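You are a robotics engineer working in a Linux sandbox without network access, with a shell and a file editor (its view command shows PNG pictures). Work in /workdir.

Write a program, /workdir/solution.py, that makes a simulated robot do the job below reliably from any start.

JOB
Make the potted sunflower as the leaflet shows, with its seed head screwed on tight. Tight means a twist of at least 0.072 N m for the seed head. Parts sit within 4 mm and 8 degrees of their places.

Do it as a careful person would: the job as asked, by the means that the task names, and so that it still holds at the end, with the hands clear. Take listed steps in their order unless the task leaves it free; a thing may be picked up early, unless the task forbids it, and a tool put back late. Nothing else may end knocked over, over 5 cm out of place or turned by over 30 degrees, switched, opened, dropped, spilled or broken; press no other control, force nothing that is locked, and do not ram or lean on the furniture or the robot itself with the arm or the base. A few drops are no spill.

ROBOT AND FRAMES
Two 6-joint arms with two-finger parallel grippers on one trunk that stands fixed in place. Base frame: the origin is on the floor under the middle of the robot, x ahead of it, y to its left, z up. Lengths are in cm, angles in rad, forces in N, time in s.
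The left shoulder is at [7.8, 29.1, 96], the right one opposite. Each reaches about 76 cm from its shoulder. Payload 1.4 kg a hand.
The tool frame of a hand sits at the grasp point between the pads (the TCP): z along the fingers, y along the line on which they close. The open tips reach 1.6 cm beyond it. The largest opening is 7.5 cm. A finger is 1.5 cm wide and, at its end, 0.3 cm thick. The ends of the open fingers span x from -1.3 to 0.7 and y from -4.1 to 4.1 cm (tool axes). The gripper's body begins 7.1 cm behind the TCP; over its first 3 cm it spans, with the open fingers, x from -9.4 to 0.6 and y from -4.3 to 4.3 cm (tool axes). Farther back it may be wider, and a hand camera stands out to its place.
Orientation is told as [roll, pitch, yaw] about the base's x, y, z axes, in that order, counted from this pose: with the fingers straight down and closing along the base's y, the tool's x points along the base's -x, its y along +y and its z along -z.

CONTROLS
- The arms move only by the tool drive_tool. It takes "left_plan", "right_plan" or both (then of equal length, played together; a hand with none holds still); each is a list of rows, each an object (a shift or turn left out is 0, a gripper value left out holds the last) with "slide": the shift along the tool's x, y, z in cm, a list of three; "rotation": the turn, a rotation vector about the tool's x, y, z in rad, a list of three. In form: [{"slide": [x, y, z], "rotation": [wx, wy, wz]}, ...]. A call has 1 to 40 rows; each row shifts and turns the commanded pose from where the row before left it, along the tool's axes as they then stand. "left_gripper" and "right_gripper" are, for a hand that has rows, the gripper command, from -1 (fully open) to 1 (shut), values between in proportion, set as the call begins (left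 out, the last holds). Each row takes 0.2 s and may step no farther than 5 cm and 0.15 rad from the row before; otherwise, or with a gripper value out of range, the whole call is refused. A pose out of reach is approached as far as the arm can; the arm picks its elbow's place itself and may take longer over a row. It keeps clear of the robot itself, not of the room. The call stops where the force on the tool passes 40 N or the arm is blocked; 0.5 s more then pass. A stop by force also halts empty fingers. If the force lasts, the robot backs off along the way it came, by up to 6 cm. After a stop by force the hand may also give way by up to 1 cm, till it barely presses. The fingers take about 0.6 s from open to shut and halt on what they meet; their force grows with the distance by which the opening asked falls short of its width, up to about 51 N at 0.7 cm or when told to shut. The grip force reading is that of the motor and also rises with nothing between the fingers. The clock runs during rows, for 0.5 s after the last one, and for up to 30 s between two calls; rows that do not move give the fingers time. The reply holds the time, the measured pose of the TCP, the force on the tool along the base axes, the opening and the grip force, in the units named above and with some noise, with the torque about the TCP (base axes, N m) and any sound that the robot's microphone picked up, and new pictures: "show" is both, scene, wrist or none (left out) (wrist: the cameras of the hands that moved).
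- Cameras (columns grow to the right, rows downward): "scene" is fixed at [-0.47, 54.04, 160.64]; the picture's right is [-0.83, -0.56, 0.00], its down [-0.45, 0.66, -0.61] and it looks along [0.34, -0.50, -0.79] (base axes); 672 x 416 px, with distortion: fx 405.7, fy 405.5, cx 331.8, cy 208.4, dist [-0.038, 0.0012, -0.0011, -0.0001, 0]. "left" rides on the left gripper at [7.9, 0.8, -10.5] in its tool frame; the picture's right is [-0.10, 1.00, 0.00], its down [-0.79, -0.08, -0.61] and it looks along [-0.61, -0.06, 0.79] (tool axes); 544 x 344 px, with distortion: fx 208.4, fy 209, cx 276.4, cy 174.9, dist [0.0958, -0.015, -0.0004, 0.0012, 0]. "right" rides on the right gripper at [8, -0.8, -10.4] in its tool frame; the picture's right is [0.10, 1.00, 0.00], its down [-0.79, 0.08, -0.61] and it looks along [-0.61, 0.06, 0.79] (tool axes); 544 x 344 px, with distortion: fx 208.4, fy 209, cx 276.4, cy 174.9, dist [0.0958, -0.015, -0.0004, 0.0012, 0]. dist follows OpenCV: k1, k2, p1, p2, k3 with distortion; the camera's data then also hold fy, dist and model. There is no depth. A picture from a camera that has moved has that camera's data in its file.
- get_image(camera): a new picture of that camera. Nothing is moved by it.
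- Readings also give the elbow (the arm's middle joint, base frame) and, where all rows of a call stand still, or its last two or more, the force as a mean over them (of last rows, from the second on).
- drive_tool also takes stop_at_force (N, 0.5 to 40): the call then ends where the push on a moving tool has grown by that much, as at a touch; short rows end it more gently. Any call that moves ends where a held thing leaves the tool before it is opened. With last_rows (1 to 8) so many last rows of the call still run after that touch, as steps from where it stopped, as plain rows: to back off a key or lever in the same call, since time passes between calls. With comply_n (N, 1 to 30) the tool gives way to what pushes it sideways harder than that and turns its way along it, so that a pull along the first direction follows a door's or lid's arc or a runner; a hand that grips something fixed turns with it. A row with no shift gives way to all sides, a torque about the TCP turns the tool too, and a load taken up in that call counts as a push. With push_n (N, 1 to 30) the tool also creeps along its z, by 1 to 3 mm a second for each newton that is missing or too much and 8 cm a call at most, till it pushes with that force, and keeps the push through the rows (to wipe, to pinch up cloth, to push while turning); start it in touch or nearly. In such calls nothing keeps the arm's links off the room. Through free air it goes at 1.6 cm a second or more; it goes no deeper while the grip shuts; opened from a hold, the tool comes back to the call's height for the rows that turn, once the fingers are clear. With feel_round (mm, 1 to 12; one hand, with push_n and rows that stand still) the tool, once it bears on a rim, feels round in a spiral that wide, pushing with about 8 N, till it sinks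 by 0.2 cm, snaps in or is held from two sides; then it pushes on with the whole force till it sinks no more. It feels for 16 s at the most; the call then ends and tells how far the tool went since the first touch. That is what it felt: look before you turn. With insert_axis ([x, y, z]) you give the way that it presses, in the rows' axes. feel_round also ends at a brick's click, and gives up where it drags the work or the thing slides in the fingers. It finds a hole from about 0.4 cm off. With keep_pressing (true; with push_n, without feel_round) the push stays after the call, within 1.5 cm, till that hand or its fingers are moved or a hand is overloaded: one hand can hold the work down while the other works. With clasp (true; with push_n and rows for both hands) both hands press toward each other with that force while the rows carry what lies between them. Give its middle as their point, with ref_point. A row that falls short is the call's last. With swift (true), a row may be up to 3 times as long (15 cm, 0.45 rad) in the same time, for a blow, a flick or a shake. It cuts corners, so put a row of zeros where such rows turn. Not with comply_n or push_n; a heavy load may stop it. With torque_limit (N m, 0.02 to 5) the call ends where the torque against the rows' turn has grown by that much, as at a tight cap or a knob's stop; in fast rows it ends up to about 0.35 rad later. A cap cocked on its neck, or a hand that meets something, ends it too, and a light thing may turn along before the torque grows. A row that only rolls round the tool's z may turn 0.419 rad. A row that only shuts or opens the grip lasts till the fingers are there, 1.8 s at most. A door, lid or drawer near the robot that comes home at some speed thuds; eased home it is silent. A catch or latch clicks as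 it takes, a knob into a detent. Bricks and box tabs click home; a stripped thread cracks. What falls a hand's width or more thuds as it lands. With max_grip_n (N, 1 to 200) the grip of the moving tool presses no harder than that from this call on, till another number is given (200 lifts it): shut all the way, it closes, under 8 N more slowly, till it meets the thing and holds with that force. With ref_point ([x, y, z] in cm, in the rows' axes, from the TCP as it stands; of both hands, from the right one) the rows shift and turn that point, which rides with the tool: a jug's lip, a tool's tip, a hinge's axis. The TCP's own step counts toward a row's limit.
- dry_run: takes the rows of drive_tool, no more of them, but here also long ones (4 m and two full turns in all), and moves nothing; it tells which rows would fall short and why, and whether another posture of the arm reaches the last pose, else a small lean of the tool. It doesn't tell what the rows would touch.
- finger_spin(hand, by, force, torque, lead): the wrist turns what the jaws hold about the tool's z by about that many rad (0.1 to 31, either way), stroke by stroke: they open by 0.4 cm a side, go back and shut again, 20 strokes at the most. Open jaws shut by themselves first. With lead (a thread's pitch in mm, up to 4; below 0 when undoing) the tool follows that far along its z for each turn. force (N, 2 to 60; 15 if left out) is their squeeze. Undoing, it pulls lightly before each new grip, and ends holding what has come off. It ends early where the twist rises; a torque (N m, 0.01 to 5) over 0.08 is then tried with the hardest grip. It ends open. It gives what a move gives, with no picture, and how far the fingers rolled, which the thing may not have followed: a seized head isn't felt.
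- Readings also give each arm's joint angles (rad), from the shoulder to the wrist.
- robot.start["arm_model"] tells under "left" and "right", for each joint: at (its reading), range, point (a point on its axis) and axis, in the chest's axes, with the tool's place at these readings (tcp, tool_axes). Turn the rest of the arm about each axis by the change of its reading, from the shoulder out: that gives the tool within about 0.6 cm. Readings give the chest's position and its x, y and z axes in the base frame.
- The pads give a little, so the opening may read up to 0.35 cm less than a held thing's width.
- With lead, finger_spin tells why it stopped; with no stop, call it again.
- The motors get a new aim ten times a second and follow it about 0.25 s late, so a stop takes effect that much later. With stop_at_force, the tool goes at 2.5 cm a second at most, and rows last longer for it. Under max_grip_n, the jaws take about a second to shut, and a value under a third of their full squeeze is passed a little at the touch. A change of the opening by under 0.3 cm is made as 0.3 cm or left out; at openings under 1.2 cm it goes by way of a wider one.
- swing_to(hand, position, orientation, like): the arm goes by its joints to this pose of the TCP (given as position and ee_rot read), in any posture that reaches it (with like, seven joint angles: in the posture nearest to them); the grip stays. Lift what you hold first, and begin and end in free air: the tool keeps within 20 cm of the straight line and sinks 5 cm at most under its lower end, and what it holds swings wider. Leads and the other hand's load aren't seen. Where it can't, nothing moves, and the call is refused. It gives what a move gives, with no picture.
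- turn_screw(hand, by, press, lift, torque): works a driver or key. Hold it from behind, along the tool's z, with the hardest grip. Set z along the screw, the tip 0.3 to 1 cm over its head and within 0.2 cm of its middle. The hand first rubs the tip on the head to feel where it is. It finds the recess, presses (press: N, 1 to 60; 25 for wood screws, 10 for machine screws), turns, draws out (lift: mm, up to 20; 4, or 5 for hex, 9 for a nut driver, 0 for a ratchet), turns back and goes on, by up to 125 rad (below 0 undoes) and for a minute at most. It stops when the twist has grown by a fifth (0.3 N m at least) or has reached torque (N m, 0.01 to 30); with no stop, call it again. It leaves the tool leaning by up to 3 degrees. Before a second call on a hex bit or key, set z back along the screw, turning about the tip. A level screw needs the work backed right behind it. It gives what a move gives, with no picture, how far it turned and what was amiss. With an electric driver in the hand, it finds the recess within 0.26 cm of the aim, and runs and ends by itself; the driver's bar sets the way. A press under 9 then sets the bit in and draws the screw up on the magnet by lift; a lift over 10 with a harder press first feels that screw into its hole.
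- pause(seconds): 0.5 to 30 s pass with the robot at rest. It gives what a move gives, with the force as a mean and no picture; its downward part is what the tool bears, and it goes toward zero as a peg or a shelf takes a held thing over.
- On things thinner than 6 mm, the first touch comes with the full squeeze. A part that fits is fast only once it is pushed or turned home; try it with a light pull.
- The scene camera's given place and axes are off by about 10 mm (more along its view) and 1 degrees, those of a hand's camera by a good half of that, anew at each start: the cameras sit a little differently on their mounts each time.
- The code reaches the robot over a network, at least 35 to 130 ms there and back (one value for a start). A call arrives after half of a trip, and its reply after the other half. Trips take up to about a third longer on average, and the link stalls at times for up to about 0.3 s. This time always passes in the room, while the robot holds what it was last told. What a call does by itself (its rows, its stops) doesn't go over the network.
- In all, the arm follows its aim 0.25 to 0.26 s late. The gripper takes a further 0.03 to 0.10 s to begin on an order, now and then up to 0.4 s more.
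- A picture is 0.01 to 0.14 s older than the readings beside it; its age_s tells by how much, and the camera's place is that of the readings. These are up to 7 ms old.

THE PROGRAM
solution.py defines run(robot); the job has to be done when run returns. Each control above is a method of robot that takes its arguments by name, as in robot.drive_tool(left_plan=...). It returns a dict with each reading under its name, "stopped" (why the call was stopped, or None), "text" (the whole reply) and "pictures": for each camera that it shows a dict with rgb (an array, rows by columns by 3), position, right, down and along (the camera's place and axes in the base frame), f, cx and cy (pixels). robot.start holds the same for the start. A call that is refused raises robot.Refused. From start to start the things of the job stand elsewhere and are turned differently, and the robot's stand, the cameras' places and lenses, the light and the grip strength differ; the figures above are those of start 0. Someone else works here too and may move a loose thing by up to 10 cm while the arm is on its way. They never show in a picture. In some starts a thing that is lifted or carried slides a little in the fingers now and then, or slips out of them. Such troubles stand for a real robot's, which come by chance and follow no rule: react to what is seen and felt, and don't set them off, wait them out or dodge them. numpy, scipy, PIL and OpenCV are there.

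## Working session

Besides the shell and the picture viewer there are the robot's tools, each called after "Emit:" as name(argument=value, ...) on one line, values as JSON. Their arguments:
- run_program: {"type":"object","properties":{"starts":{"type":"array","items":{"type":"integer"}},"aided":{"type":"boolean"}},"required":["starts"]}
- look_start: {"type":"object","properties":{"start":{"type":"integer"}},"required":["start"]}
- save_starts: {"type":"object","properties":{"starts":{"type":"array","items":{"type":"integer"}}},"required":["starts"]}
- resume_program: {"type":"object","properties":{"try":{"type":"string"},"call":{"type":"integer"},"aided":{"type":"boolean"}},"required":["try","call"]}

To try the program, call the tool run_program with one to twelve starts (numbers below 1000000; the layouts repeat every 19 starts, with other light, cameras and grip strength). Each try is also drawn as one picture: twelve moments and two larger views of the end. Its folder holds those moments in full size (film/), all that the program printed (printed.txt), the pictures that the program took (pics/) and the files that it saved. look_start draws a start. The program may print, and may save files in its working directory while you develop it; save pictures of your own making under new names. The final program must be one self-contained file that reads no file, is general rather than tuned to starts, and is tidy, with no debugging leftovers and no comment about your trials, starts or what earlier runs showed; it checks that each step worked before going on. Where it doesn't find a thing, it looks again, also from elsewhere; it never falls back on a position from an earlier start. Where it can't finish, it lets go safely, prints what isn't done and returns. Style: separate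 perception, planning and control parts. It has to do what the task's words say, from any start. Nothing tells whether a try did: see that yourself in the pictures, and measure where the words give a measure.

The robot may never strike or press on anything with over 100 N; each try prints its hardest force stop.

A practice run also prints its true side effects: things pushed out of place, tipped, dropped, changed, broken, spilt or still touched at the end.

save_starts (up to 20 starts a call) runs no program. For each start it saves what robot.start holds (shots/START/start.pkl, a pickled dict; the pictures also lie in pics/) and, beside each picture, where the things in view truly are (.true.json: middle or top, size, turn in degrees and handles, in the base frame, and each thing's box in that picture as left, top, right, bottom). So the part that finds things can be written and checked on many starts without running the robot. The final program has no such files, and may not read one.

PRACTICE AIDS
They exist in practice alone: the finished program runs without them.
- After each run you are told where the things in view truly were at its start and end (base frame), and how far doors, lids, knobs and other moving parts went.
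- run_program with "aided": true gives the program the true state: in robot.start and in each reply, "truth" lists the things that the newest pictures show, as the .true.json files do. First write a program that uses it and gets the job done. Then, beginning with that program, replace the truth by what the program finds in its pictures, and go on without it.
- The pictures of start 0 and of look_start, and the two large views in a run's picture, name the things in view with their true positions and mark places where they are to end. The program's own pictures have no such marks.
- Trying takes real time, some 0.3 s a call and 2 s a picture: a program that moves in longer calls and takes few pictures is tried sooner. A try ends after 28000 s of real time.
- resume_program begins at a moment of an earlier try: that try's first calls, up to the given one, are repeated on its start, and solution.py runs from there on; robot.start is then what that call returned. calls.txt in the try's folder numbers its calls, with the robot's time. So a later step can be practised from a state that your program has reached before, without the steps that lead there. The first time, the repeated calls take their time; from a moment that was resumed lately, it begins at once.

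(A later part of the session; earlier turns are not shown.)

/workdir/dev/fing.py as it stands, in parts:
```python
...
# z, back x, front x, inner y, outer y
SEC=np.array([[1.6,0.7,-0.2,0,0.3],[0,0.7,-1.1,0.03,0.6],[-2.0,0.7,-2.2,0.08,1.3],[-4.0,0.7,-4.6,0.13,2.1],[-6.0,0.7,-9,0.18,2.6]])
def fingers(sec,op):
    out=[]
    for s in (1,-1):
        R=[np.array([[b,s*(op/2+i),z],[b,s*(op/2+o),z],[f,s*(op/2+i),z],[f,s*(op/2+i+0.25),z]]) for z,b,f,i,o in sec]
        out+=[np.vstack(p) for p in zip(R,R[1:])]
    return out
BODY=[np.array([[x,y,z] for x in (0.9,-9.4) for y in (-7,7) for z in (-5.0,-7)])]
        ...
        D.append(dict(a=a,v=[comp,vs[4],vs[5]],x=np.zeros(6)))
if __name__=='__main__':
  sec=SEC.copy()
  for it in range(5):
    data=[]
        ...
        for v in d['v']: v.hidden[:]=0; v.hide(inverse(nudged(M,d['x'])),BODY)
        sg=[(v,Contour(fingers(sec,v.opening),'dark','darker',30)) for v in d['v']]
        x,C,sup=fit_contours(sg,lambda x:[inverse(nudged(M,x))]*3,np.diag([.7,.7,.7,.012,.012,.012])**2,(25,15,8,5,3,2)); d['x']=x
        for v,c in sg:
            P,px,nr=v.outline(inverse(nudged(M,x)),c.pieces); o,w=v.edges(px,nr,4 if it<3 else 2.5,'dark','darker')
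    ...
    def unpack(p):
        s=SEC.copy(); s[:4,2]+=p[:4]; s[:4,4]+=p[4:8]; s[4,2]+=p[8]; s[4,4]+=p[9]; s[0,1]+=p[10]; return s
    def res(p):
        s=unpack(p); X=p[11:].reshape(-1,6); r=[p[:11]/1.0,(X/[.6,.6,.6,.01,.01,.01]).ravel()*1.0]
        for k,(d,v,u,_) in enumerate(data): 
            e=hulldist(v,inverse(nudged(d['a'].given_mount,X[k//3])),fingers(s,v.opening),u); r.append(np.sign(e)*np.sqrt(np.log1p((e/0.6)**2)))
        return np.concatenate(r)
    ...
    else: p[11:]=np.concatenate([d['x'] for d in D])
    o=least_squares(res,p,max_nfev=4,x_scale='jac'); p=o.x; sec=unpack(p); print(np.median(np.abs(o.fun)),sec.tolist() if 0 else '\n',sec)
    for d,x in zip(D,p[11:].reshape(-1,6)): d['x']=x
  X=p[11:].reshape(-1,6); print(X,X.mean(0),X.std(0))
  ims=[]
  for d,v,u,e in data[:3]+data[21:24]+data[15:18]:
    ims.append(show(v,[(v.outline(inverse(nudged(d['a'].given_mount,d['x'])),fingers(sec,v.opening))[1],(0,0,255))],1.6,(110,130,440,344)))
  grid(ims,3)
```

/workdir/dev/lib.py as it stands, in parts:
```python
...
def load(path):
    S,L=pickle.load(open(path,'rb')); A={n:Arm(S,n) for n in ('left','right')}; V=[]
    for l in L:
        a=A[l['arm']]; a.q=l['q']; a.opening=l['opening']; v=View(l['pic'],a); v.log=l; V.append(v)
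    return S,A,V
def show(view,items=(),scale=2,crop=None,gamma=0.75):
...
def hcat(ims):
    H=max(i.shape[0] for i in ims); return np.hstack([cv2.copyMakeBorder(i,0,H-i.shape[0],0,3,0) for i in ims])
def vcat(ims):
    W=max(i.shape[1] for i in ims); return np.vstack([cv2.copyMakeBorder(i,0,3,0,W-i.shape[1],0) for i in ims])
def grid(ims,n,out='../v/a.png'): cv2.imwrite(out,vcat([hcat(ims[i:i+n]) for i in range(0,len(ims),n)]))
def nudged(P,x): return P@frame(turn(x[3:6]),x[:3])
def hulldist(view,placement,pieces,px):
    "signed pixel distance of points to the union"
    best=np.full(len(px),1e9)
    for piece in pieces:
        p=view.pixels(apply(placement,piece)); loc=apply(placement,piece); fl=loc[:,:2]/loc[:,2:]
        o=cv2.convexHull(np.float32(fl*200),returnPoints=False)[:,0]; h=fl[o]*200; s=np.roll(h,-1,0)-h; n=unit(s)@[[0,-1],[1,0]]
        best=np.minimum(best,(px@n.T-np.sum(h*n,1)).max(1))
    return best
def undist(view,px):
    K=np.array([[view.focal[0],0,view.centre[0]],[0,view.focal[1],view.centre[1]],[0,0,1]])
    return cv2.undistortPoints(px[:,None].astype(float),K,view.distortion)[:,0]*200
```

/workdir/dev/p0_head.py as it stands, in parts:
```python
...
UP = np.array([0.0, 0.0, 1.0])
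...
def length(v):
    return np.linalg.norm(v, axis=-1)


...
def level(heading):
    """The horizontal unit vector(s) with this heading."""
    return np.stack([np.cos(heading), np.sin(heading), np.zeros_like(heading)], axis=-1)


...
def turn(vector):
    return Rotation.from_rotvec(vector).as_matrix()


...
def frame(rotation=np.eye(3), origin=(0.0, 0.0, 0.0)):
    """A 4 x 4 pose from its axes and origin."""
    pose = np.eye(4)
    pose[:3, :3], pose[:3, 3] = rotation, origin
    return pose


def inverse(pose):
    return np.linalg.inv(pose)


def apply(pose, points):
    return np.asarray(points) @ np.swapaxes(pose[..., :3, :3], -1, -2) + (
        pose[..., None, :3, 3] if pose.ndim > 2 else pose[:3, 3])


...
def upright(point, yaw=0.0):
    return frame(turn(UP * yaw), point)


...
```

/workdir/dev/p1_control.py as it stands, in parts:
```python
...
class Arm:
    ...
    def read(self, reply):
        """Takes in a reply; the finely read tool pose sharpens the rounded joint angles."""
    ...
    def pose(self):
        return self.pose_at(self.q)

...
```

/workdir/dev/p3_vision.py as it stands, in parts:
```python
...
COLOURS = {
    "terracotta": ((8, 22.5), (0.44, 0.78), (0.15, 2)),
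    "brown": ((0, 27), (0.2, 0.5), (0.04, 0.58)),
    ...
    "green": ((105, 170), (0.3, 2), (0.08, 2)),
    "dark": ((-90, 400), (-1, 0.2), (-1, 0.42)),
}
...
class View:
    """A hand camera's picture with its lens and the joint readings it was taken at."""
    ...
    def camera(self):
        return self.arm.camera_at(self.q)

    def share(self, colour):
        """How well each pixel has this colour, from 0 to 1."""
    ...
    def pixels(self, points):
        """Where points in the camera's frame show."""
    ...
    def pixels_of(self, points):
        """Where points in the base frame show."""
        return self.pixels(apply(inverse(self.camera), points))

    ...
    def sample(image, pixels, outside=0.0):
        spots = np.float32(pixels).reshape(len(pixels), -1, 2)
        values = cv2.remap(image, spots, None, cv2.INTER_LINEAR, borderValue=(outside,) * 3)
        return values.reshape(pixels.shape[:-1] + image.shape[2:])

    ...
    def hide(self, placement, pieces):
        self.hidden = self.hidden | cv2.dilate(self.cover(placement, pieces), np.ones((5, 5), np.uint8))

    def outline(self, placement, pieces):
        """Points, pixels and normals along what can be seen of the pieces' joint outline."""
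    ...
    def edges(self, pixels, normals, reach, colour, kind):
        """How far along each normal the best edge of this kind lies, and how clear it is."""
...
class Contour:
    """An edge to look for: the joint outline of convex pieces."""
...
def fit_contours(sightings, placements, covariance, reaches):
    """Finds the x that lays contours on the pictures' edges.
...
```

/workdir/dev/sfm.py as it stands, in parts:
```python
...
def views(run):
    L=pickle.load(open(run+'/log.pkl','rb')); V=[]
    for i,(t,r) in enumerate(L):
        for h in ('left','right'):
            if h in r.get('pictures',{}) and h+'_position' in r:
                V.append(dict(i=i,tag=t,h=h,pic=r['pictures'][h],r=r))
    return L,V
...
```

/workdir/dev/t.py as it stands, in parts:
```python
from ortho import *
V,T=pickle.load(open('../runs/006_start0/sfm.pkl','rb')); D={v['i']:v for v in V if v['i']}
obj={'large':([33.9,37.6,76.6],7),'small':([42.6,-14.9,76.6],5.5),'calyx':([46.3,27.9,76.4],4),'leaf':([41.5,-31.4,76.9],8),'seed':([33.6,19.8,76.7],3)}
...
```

View /workdir/v/a.png

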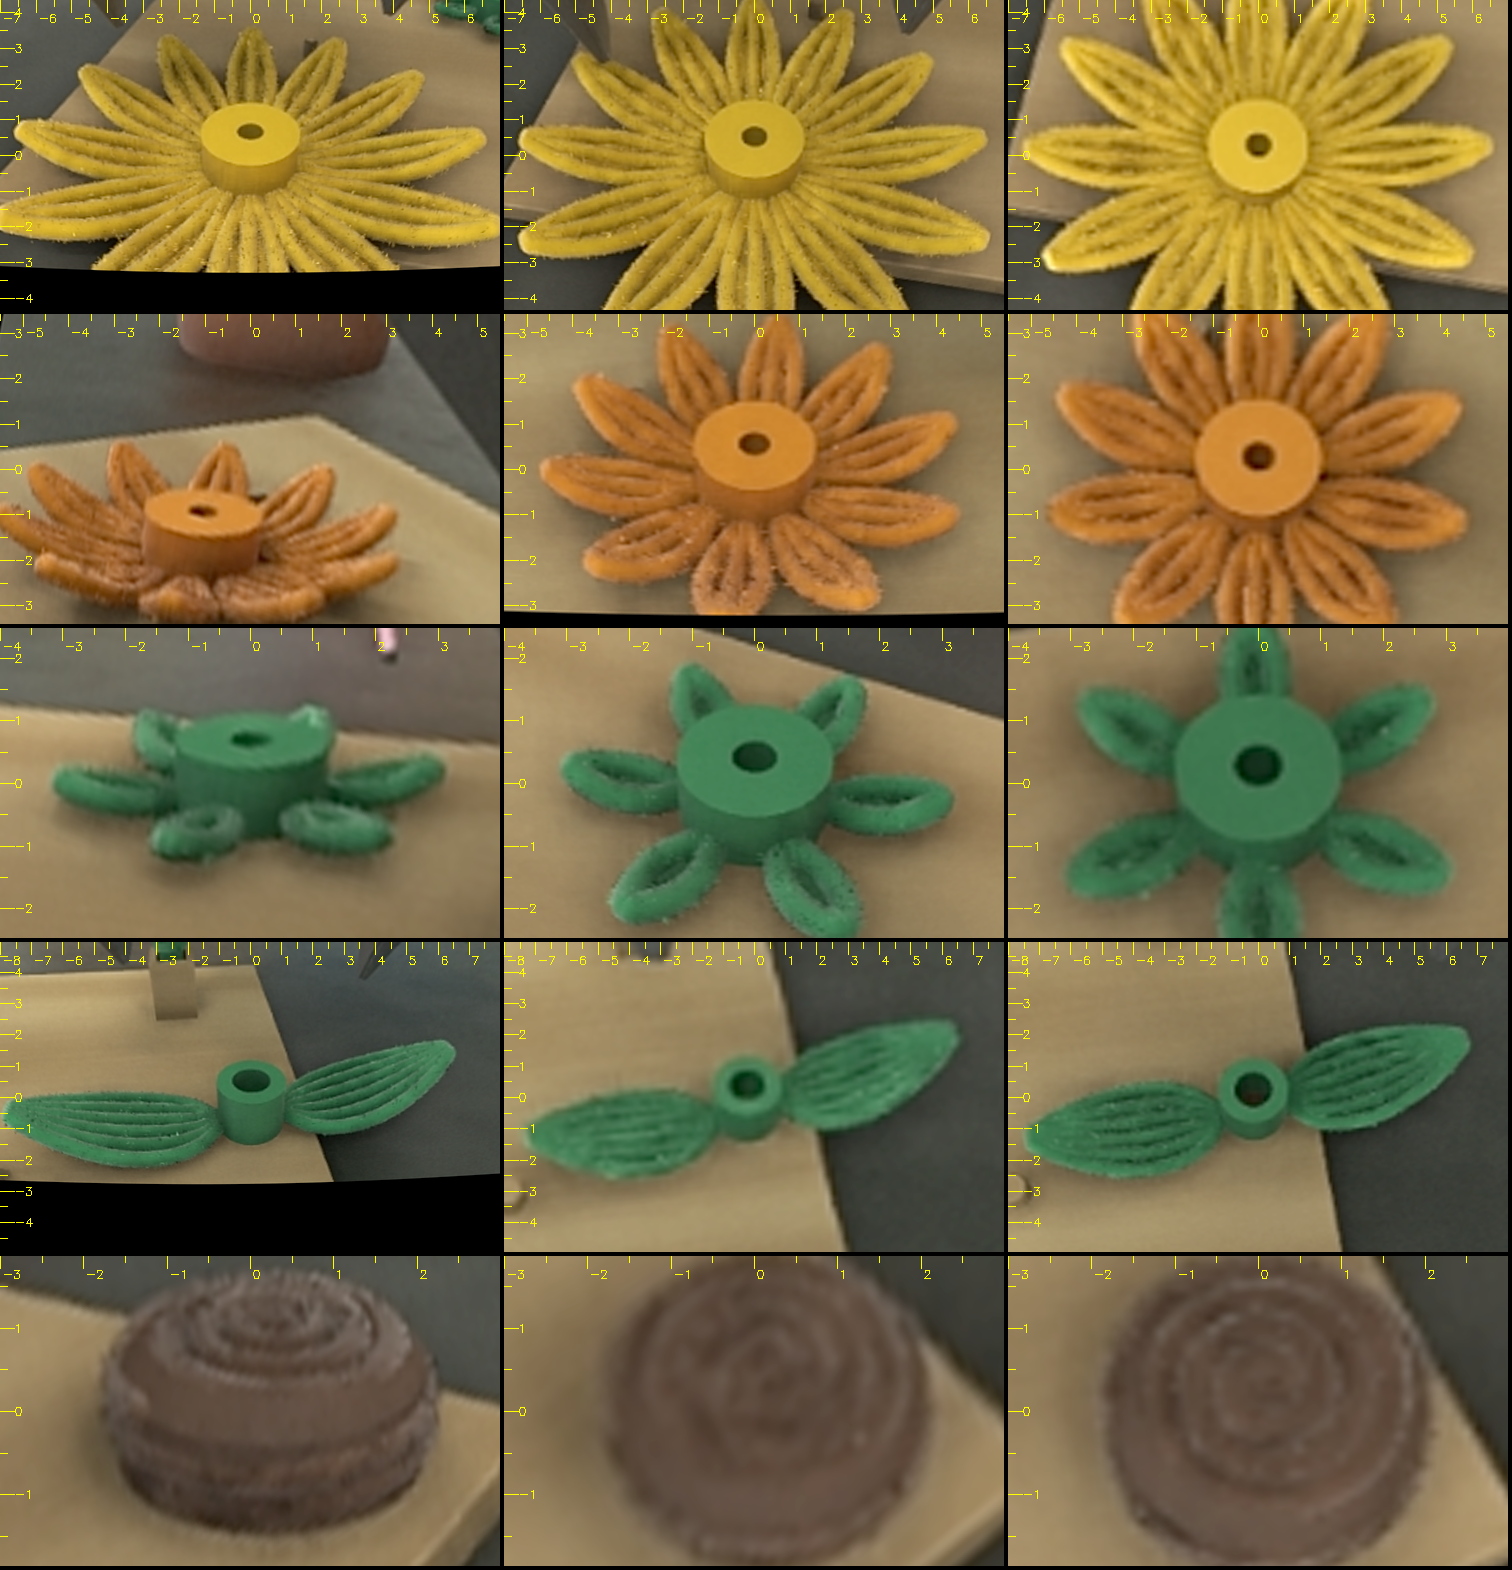

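```bash
cd /workdir/dev; python - <<'E'
s=open('fing.py').read()
s=s.replace("SEC=np.array([[1.6,0.7,-0.2,0,0.3],[0,0.7,-1.1,0.03,0.6],[-2.0,0.7,-2.2,0.08,1.3],[-4.0,0.7,-4.6,0.13,2.1],[-6.0,0.7,-9,0.18,2.6]])",
"SEC=np.array([[1.6,0.7,-0.6,0,0.28],[0,0.7,-1.9,0.03,0.45],[-2.0,0.7,-3.3,0.08,1.05],[-4.0,0.7,-4.7,0.13,1.9],[-6.0,0.7,-9,0.18,2.6]])")
s=s.replace("if __name__=='__main__':\n  sec=SEC.copy()\n","""def coarse(d,sec):
    M=d['a'].given_mount; g=np.arange(-2,2.01,0.2); G=np.stack(np.meshgrid(g,g,g),-1).reshape(-1,3); sc=0
    for v in d['v']:
        v.hidden[:]=0; v.hide(inverse(M),BODY)
        P,px,nr=v.outline(inverse(M),fingers(sec,v.opening)); P,nr=P[::3],nr[::3]
        px=v.pixels(apply(inverse(M),P)-G[:,None]); b=v.rgb.max(-1)
        i,o=v.sample(b,px-3*nr),v.sample(b,px+3*nr)
        sc=sc+(np.clip(o-i,-0.1,0.1)*(i<0.45)).mean(1)
    return nudged(M,np.r_[G[np.argmax(sc)],0,0,0]),G[np.argmax(sc)]
COLOURS['dark']=((-90,400),(-1,0.25),(-1,0.5))
if __name__=='__main__':
  sec=SEC.copy()
  for d in D: d['x'][:3]=coarse(d,sec)[1]
""")
s=s.replace("""        x,C,sup=fit_contours(sg,lambda x:[inverse(nudged(M,x))]*3,np.diag([.7,.7,.7,.012,.012,.012])**2,(25,15,8,5,3,2)); d['x']=x
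""","""        x0=d['x']*[1,1,1,0,0,0]; x,C,sup=fit_contours(sg,lambda x:[inverse(nudged(M,x+x0))]*3,np.diag([.7,.7,.7,.012,.012,.012])**2,(5,3,2)); d['x']=x=x+x0
""")
s=s.replace("print(np.median(np.abs(o.fun)),sec.tolist() if 0 else '\\n',sec)","print(np.median(np.abs(o.fun)))").replace("print(X,X.mean(0)","print(sec);print(X,X.mean(0)")
open('fing.py','w').write(s)
E
rm ../v/a.png; time python fing.py
```

```text
0.5542752349004851
0.49599872955033647
0.4971815157148838
0.4398700166950475
0.4318237420568517
[[ 1.6    0.414 -0.613  0.     0.296]
 [ 0.     0.7   -2.103  0.03   0.289]
 [-2.     0.7   -3.506  0.08   0.839]
 [-4.     0.7   -4.942  0.13   1.711]
 [-6.     0.7   -9.     0.18   2.533]]
[[ 0.178 -0.508  1.579 -0.005  0.012 -0.003]
 [-0.37  -0.427 -0.086 -0.01   0.002 -0.004]
 [ 0.121  0.351 -0.713  0.     0.008 -0.003]
 [-0.107  0.375 -1.028 -0.004 -0.     0.009]
 [-1.073 -1.439  0.074 -0.001  0.01  -0.014]
 [ 0.343 -0.044  0.525 -0.012  0.001  0.009]
 [-0.225 -1.163 -0.324  0.015  0.002  0.011]
 [-0.238  0.439  0.934 -0.004 -0.019  0.001]
 [-0.798 -1.415  0.224  0.007  0.006 -0.008]
 [-0.184  0.292  0.606  0.001  0.001  0.003]
 [-0.364  0.076  0.703 -0.001  0.005  0.   ]
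 [-0.06   0.152 -0.262 -0.007 -0.005 -0.007]] [-0.232 -0.276  0.186 -0.002  0.002 -0.   ] [0.38  0.679 0.701 0.007 0.008 0.007]
real	0m56.136s
user	0m57.088s
sys	0m0.601s
```

View /workdir/v/a.png

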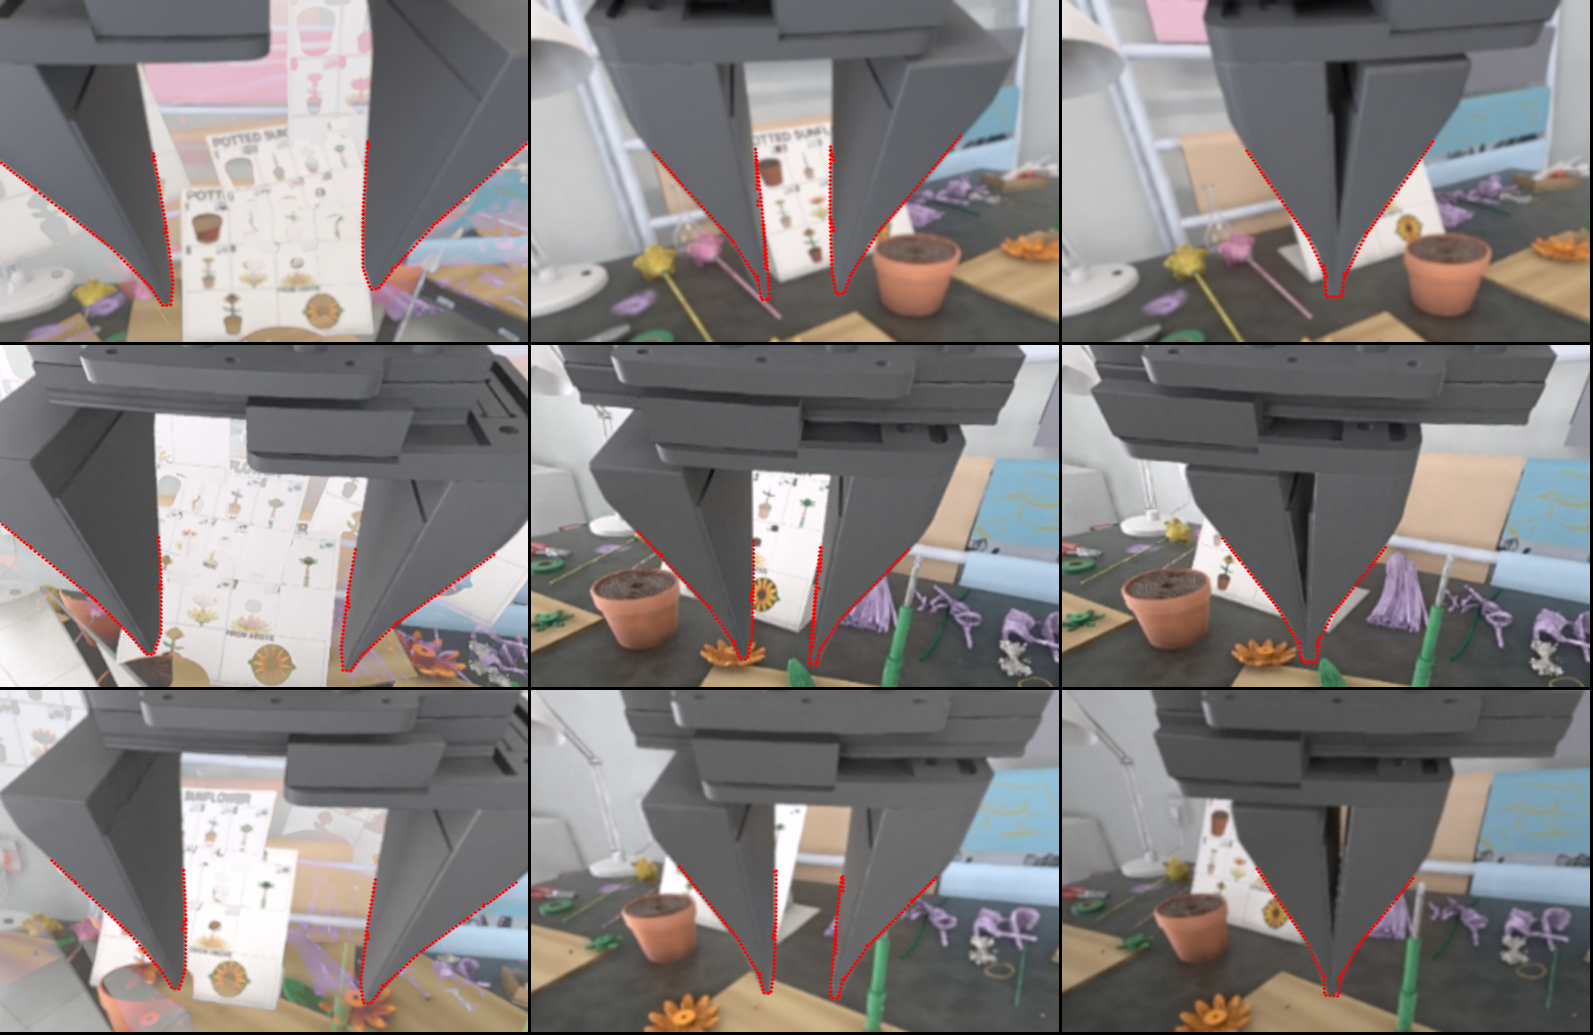

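```bash
cd /workdir/dev; python - <<'E'
s=open('fing.py').read()
s=s.replace("SEC=np.array([[1.6,0.7,-0.6,0,0.28],[0,0.7,-1.9,0.03,0.45],[-2.0,0.7,-3.3,0.08,1.05],[-4.0,0.7,-4.7,0.13,1.9],[-6.0,0.7,-9,0.18,2.6]])",
"SEC=np.array([[1.6,0.6,-0.3,0,0.2],[0.3,0.7,-1.7,0.03,0.35],[-1.6,0.7,-3.2,0.08,0.9],[-3.6,0.7,-4.7,0.13,1.8],[-5.6,0.7,-9,0.18,2.6]])")
s=s.replace("s[0,1]+=p[10]; return s","s[1:,3]+=p[10]*np.array([.2,.5,.8,1]); return s")
s=s.replace("r.append(np.sign(e)*np.sqrt(np.log1p((e/0.6)**2)))","tip=u[:,1]<u[:,1].min()+7; r.append(np.sign(e)*np.sqrt(np.log1p((e/(0.6+tip))**2))*(1+5*tip*(k%3==0)))")
s=s.replace("(5,3,2)); d['x']=x=x+x0","(5,3,2)); d['x']=x=x+x0 if it==0 else d['x']")
s=s.replace("1.6,(110,130,440,344)))\n  grid(ims,3)","3.5,None)[0:1]) if 0 else ims.append(tipshow(d,v,sec))\n  grid(ims,4)")
s=s.replace("data[:3]+data[21:24]+data[15:18]","data[::3]")
s=s.replace("COLOURS['dark']","""def tipshow(d,v,sec):
    px=v.outline(inverse(nudged(d['a'].given_mount,d['x'])),fingers(sec,v.opening))[1]; k=px[np.argmin(px[:,1])]
    return show(v,[(px,(0,0,255))],6,(k[0]-30,k[1]-8,k[0]+30,k[1]+32))
COLOURS['dark']""")
open('fing.py','w').write(s)
E
rm ../v/a.png; time python fing.py
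```

```text
0.5341289367336202
0.5219781724354395
0.5245984174821144
0.47057337746135264
0.4729856731277348
[[ 1.6    0.6   -0.51   0.     0.287]
 [ 0.3    0.7   -1.948  0.047  0.366]
 [-1.6    0.7   -3.472  0.121  0.744]
 [-3.6    0.7   -4.254  0.196  1.577]
 [-5.6    0.7   -9.     0.263  2.367]]
[[ 0.188 -0.343  1.564  0.021  0.011 -0.005]
 [-0.35  -0.236 -0.113  0.013  0.002 -0.   ]
 [ 0.137  0.566 -0.727  0.024  0.006 -0.005]
 [-0.158  0.573 -0.905  0.021  0.005  0.015]
 [-0.019 -1.505  0.397 -0.019  0.014  0.025]
 [ 0.33   0.031  0.535  0.001  0.003  0.01 ]
 [ 1.066 -1.101  1.422  0.045 -0.055  0.029]
 [-0.24   0.572  0.947  0.016 -0.017  0.003]
 [ 0.053 -1.672  0.363 -0.    -0.007  0.033]
 [-0.194  0.48   0.608  0.026  0.002  0.005]
 [-0.34   0.271  0.68   0.024  0.003  0.   ]
 [-0.066  0.332 -0.257  0.015 -0.003 -0.005]] [ 0.034 -0.169  0.376  0.016 -0.003  0.009] [0.371 0.79  0.736 0.015 0.017 0.013]
real	0m54.513s
user	0m55.003s
sys	0m0.637s
```

View /workdir/v/a.png

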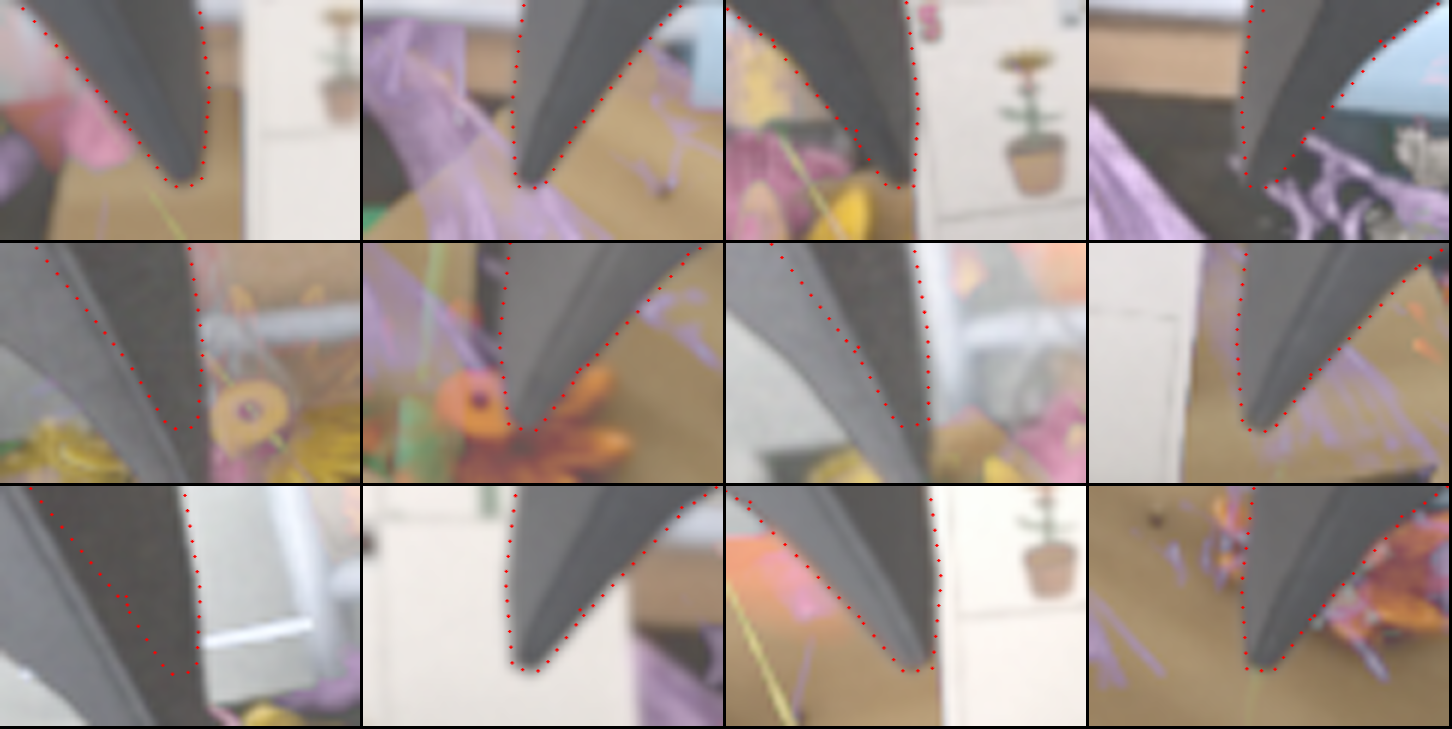

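```bash
cd /workdir/dev; python - <<'E'
s=open('fing.py').read()
s=s.replace("b=v.rgb.max(-1)","b=v.share('dark')").replace("sc=sc+(np.clip(o-i,-0.1,0.1)*(i<0.45)).mean(1)","sc=sc+(i*(1-o)).mean(1)")
s=s.replace("'dark','darker'","'dark','outline'").replace("(-1,0.25),(-1,0.5))","(-1,0.22),(-1,0.52))")
s=s.replace("s[4,2]+=p[8]; s[4,4]+=p[9];","s[1,0]+=p[8]; s[2,0]+=p[9];")
s=s.replace("(X/[.6,.6,.6,.01,.01,.01]).ravel()*1.0","(X/[.6,.6,.6,.01,.01,.01]).ravel()*2.0,X[:,3:].mean(0)/0.0005")
s=s.replace("for it in range(5):","for it in range(7):").replace("max_nfev=4","max_nfev=6")
open('fing.py','w').write(s)
E
rm ../v/a.png; time python fing.py
```

```text
0.40656482508238667
0.42203652580003814
0.4267491479948946
0.4071198638623395
0.4094882012519448
0.412790105780779
0.4063956539477037
[[ 1.6    0.6   -0.686  0.     0.27 ]
 [-0.424  0.7   -2.444  0.04   0.525]
 [-1.19   0.7   -3.156  0.105  0.675]
 [-3.6    0.7   -4.993  0.171  1.66 ]
 [-5.6    0.7   -9.     0.231  2.6  ]]
[[ 0.242 -0.6    1.646  0.003  0.007 -0.002]
 [-0.325 -0.498 -0.069 -0.003 -0.    -0.001]
 [ 0.123  0.258 -0.665  0.006  0.007 -0.005]
 [-0.21   0.258 -0.972 -0.001  0.006  0.006]
 [ 0.258 -0.088 -0.007 -0.007 -0.004  0.008]
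 [ 0.273 -0.178  0.582 -0.011  0.005  0.006]
 [-0.188 -0.63  -0.512 -0.003  0.001  0.005]
 [-0.243  0.315  0.993 -0.002 -0.018  0.002]
 [-0.036  0.373 -0.359  0.002 -0.006 -0.013]
 [-0.226  0.222  0.648  0.009  0.004  0.002]
 [-0.329 -0.001  0.732  0.006  0.002  0.002]
 [-0.09   0.058 -0.235 -0.003 -0.002 -0.007]] [-0.063 -0.042  0.148 -0.     0.     0.   ] [0.22  0.347 0.74  0.005 0.007 0.006]
real	1m40.340s
user	1m43.264s
sys	0m0.532s
```

View /workdir/v/a.png

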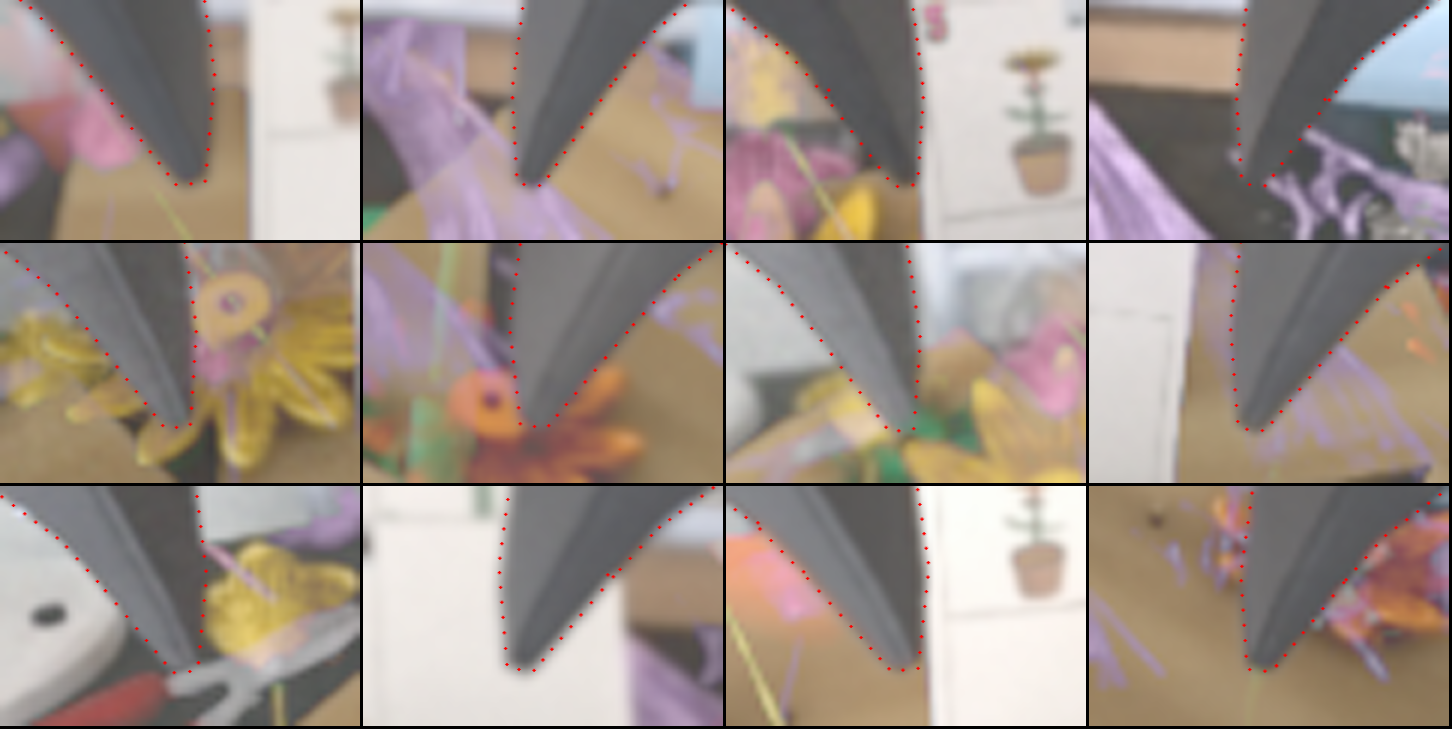

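```bash
cd /workdir/dev; sed -i 's/"dark": ((-90, 400), (-1, 0.2), (-1, 0.42))/"dark": ((-90, 400), (-1, 0.22), (-1, 0.52))/' p3_vision.py
cat > p2_shapes.py <<'E'
# ================================================================================= shapes
# A shape is a list of convex pieces, each given by its corner points.


def box(xs, ys, zs):
    return np.array([[x, y, z] for x in xs for y in ys for z in zs], float)


def lathed(*profile, sides=36):
    """A round piece about z from (radius, height) pairs."""
    circle = level(np.linspace(0, 2 * np.pi, sides, endpoint=False))
    return np.vstack([radius * circle + height * UP for radius, height in profile])


def petals(count, strand, *stations):
    """A ring of petals bent from a round strand; stations are (radius, half width, height)."""
    ball = strand * lathed((0.0, -1), (0.7, -0.7), (1, 0), (0.7, 0.7), (0.0, 1), sides=8)
    ribs = [np.vstack([ball + [radius, side * width, height] for side in (-1, 1)])
            for radius, width, height in stations]
    middle = len(ribs) // 2
    halves = [np.vstack(ribs[:middle + 1]), np.vstack(ribs[middle:])]
    return [half @ turn(UP * 2 * np.pi * k / count) for k in range(count) for half in halves]


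def fingers(opening):
    """Both fingers in the tool frame, from cross-sections (z, back x, front x, inner y, outer y)."""
    sections = ((1.6, 0.6, -0.69, 0.0, 0.27), (-0.8, 0.7, -2.8, 0.07, 0.59),
                (-3.6, 0.7, -5.0, 0.17, 1.66), (-5.6, 0.7, -9.0, 0.23, 2.6))
    ribs = [np.array([[back, inner, z], [back, outer, z], [front, inner, z], [front, inner + 0.25, z]])
            for z, back, front, inner, outer in sections]
    return [(np.vstack(pair) + [0, opening / 2, 0]) * [1, side, 1]
            for side in (1, -1) for pair in zip(ribs, ribs[1:])]


PALM = box((0.9, -9.4), (-7.0, 7.0), (-5.0, -7.0))
E
cat > shp.py <<'E'
from lib import *
import sys
Vs,T=pickle.load(open('../runs/006_start0/sfm.pkl','rb'))
class Fake:
    def __init__(s,C): s.C=C; s.q=np.zeros(6); s.opening=7.5
    def camera_at(s,q): return s.C
def getviews(O,maxd,cond=lambda i:True):
    out=[]
    for v in Vs:
        if not v['i'] or not cond(v['i']): continue
        R=np.array(v['Rt']); C=frame(R,v['ct'])
        if 'TR' not in globals(): pass
        d=length(O-v['ct'])
        if d>maxd: continue
        w=View(v['pic'],Fake(frame(R.T if TRANS else R,v['ct']))); w.i=v['i']; p=w.pixels_of(O)
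        if apply(inverse(w.camera),O)[2]>3 and 30<p[0]<514 and 10<p[1]<230: out.append(w)
    return out
v=Vs[5]; TRANS=np.abs(np.array(v['Rt'])[2]-v['pic']['along']).max()<0.2
def fitshape(make,p0,sp,pose,views,its=5,scale=4,half=7,ncol=4,nshow=8):
    "make(p)->list of Contour"
    p0=np.array(p0,float); n=len(p0); x=np.zeros(n+6+3*len(views)); sig=np.r_[sp,[.3,.3,.05,.005,.005,.1],[0.003]*3*len(views)]
    def place(x,k): return frame(turn(x[n+6+3*k:n+9+3*k]))@inverse(views[k].camera)@nudged(pose,x[n:n+6])
    for it in range(its):
        data=[]; cs=make(p0+x[:n])
        for k,v in enumerate(views):
            for j,c in enumerate(cs):
                P,px,nr=v.outline(place(x,k),c.pieces)
                if len(P)<5: continue
                o,w=v.edges(px,nr,(5,4,3,2,2,2,2,2)[it],c.colour,c.kind); e=(px+o[:,None]*nr)[w>0.7]
                if len(e)>4: data.append((k,j,undist(v,e),e))
        def res(x):
            cs=make(p0+x[:n]); r=[x/sig]
            for k,j,u,_ in data:
                e=hulldist(views[k],place(x,k),cs[j].pieces,u); r.append(np.sign(e)*np.sqrt(np.log1p((e/0.7)**2)))
            return np.concatenate(r)
        x=least_squares(res,x,max_nfev=3,x_scale=sig).x
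    cs=make(p0+x[:n]); E=[np.abs(hulldist(views[k],place(x,k),cs[j].pieces,u)) for k,j,u,_ in data]
    print('params',np.round(p0+x[:n],3).tolist(),'\n pose',x[n:n+6],'median px',[round(float(np.median(np.concatenate([e for e,d in zip(E,data) if d[1]==j]))),2) for j in range(len(cs))],len(views))
    ims=[]
    for k in np.argsort([length(v.camera[:3,3]-pose[:3,3]) for v in views])[:nshow]:
        v=views[k]; c=v.pixels(place(x,k)[:3,3]+place(x,k)[:3,2]*half*.15); h=half*208/place(x,k)[2,3]
        ims.append(show(v,[(v.outline(place(x,k),q.pieces)[1],(0,0,255)) for q in cs],190/h,(c[0]-h,c[1]-h*.6,c[0]+h,c[1]+h*.6)))
    return ims
def ring(n,col):
    def make(p):
        R,H,b,s=p[:4]; st=np.reshape(p[4:],(-1,3)).copy(); st[-1,1]=0
        return [Contour([lathed((R,0),(R,H))]+petals(n,s,*st),col),Contour([lathed((R,H))],col,'lighter'),Contour([lathed((b,H))],col,'darker')]
    return make
if __name__=='__main__':
  w=sys.argv[1]; ims=[]
  sp=[.1,.2,.1,.05]+[.02,.1,.1]+[.02,.3,.3]*3+[.3,.01,.3]
  if w=='large': O=np.array([33.9,37.6,75.8]); ims=fitshape(ring(12,'yellow'),[1.3,1.5,.34,.2, 1.5,.2,.2, 2.8,.45,.3, 4,.5,.65, 5.1,.35,1.05, 6,0,1.5],sp,upright(O,np.radians(8)),getviews(O,25),nshow=4)
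  if w=='small': O=np.array([42.6,-14.9,75.8]); ims=fitshape(ring(10,'orange'),[1.3,1.5,.34,.2, 1.5,.1,.2, 2.2,.42,.3, 3,.45,.6, 3.8,.3,1.05, 4.4,0,1.5],sp,upright(O,np.radians(26)),getviews(O,31),half=5.5,nshow=4)
  if w=='calyx': O=np.array([46.3,27.9,75.8]); ims=fitshape(ring(6,'green'),[1.2,1.2,.34,.2, 1.3,.05,.2, 1.7,.25,.25, 2.15,.3,.3, 2.6,.22,.4, 3.0,0,.6],sp,upright(O,np.radians(-73)),getviews(O,25),half=4,nshow=4)
  if w=='leaf': O=np.array([41.5,-31.4,75.8]); ims=fitshape(ring(2,'green'),[1.05,2.2,.6,.2, 1.3,.1,.3, 2.3,1.2,.3, 3.8,1.5,.5, 5.6,1.0,1.0, 7.0,0,1.6],sp,upright(O,np.radians(-75)),getviews(O,39),half=8,nshow=4)
  if w=='seed': O=np.array([33.6,19.8,75.8]); ims=fitshape(lambda p:[Contour([lathed((p[0],0),(p[1],0.3),(p[1],p[2]),(p[3],1.5),(p[4],1.8),(.3,1.9))],'brown')],[1.8,2,1.0,1.6,1.0],[.1,.1,.2,.2,.2],upright(O),getviews(O,37,lambda i:i<24),half=3,nshow=4)
  if w=='pot': O=np.array([53.8,5.6,75.0]); ims=fitshape(lambda p:[Contour([lathed((p[0],0),(p[1],p[2])),lathed((p[3],p[2]),(p[4],p[5]))],'terracotta'),Contour([lathed((p[6],p[5]))],'brown')],[4,5.2,6.8,5.5,5.7,8.8,5.2],[.3]*7,upright(O),getviews(O,33)[::2],half=14,nshow=4)
  if w=='stem': O=np.array([49.2,-27.7,75.8]); ims=fitshape(lambda p:[Contour([lathed((p[0],3),(p[0],p[1])),lathed((p[2],p[1]),(p[2],p[3])),lathed((p[4],p[3]),(p[4],p[5]))],'green'),Contour([lathed((p[6],p[5]),(p[6],p[7]))],'green','any')],[.75,8.1,.85,8.4,.5,14.5,.27,19.6],[.1,.3]*4,upright(O),getviews(O+UP*10,28),half=22,nshow=4)
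  cv2.imwrite(f'../v/s_{w}.png',hcat(ims))
E
time (echo large small calyx leaf seed pot stem | xargs -n1 -P2 sh -c 'OMP_NUM_THREADS=1 python shp.py $0 2>&1 | sed "s/^/$0 /"'); python -c "
from lib import *
cv2.imwrite('../v/a.png',vcat([cv2.imread(f) for f in sorted(glob.glob('../v/s_*.png'))]))"
```

```text
small params [1.296, 1.711, 0.326, 0.248, 1.499, 0.107, 0.256, 2.2, 0.439, 0.581, 3.016, 0.535, 0.871, 3.795, 0.372, 1.266, 4.277, 0.0, 1.599] 
small  pose [-0.117 -0.007  0.051  0.016  0.02  -0.003] median px [0.34, 0.19, 0.15] 8
large params [1.364, 1.494, 0.348, 0.346, 1.5, 0.196, 0.197, 2.8, 0.489, 0.236, 4.011, 0.583, 0.557, 5.134, 0.447, 0.908, 6.093, -0.0, 1.344] 
large  pose [ 0.128 -0.01  -0.014  0.017  0.016 -0.003] median px [0.32, 0.13, 0.14] 6
leaf params [1.087, 1.795, 0.584, 0.216, 1.289, 0.473, 0.311, 2.298, 1.258, 0.334, 3.809, 1.443, 0.604, 5.599, 1.008, 1.242, 7.164, -0.0, 2.089] 
leaf  pose [-0.023  0.097 -0.029 -0.009  0.006  0.001] median px [0.26, 0.12, 0.09] 5
seed params [1.89, 2.041, 0.943, 1.783, 1.0] 
seed  pose [-0.04  -0.29   0.061 -0.001 -0.001 -0.023] median px [0.27] 3
pot params [4.298, 5.353, 6.696, 5.684, 5.766, 8.829, 5.329] 
pot  pose [-0.03  -0.174  0.001  0.007  0.02  -0.064] median px [0.12, 0.18] 2
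stem params [0.77, 8.259, 0.846, 8.308, 0.528, 14.313, 0.272, 19.718] 
stem  pose [ 0.187  0.063 -0.075  0.008  0.004  0.071] median px [0.27, 0.4] 11
calyx params [1.227, 1.223, 0.342, 0.248, 1.298, 0.144, 0.257, 1.705, 0.317, 0.305, 2.154, 0.349, 0.366, 2.623, 0.261, 0.473, 2.925, -0.0, 0.6] 
calyx  pose [ 0.005 -0.028  0.021 -0.01   0.012 -0.004] median px [0.33, 0.24, 0.18] 12
real	0m42.593s
user	1m10.094s
sys	0m0.999s
```

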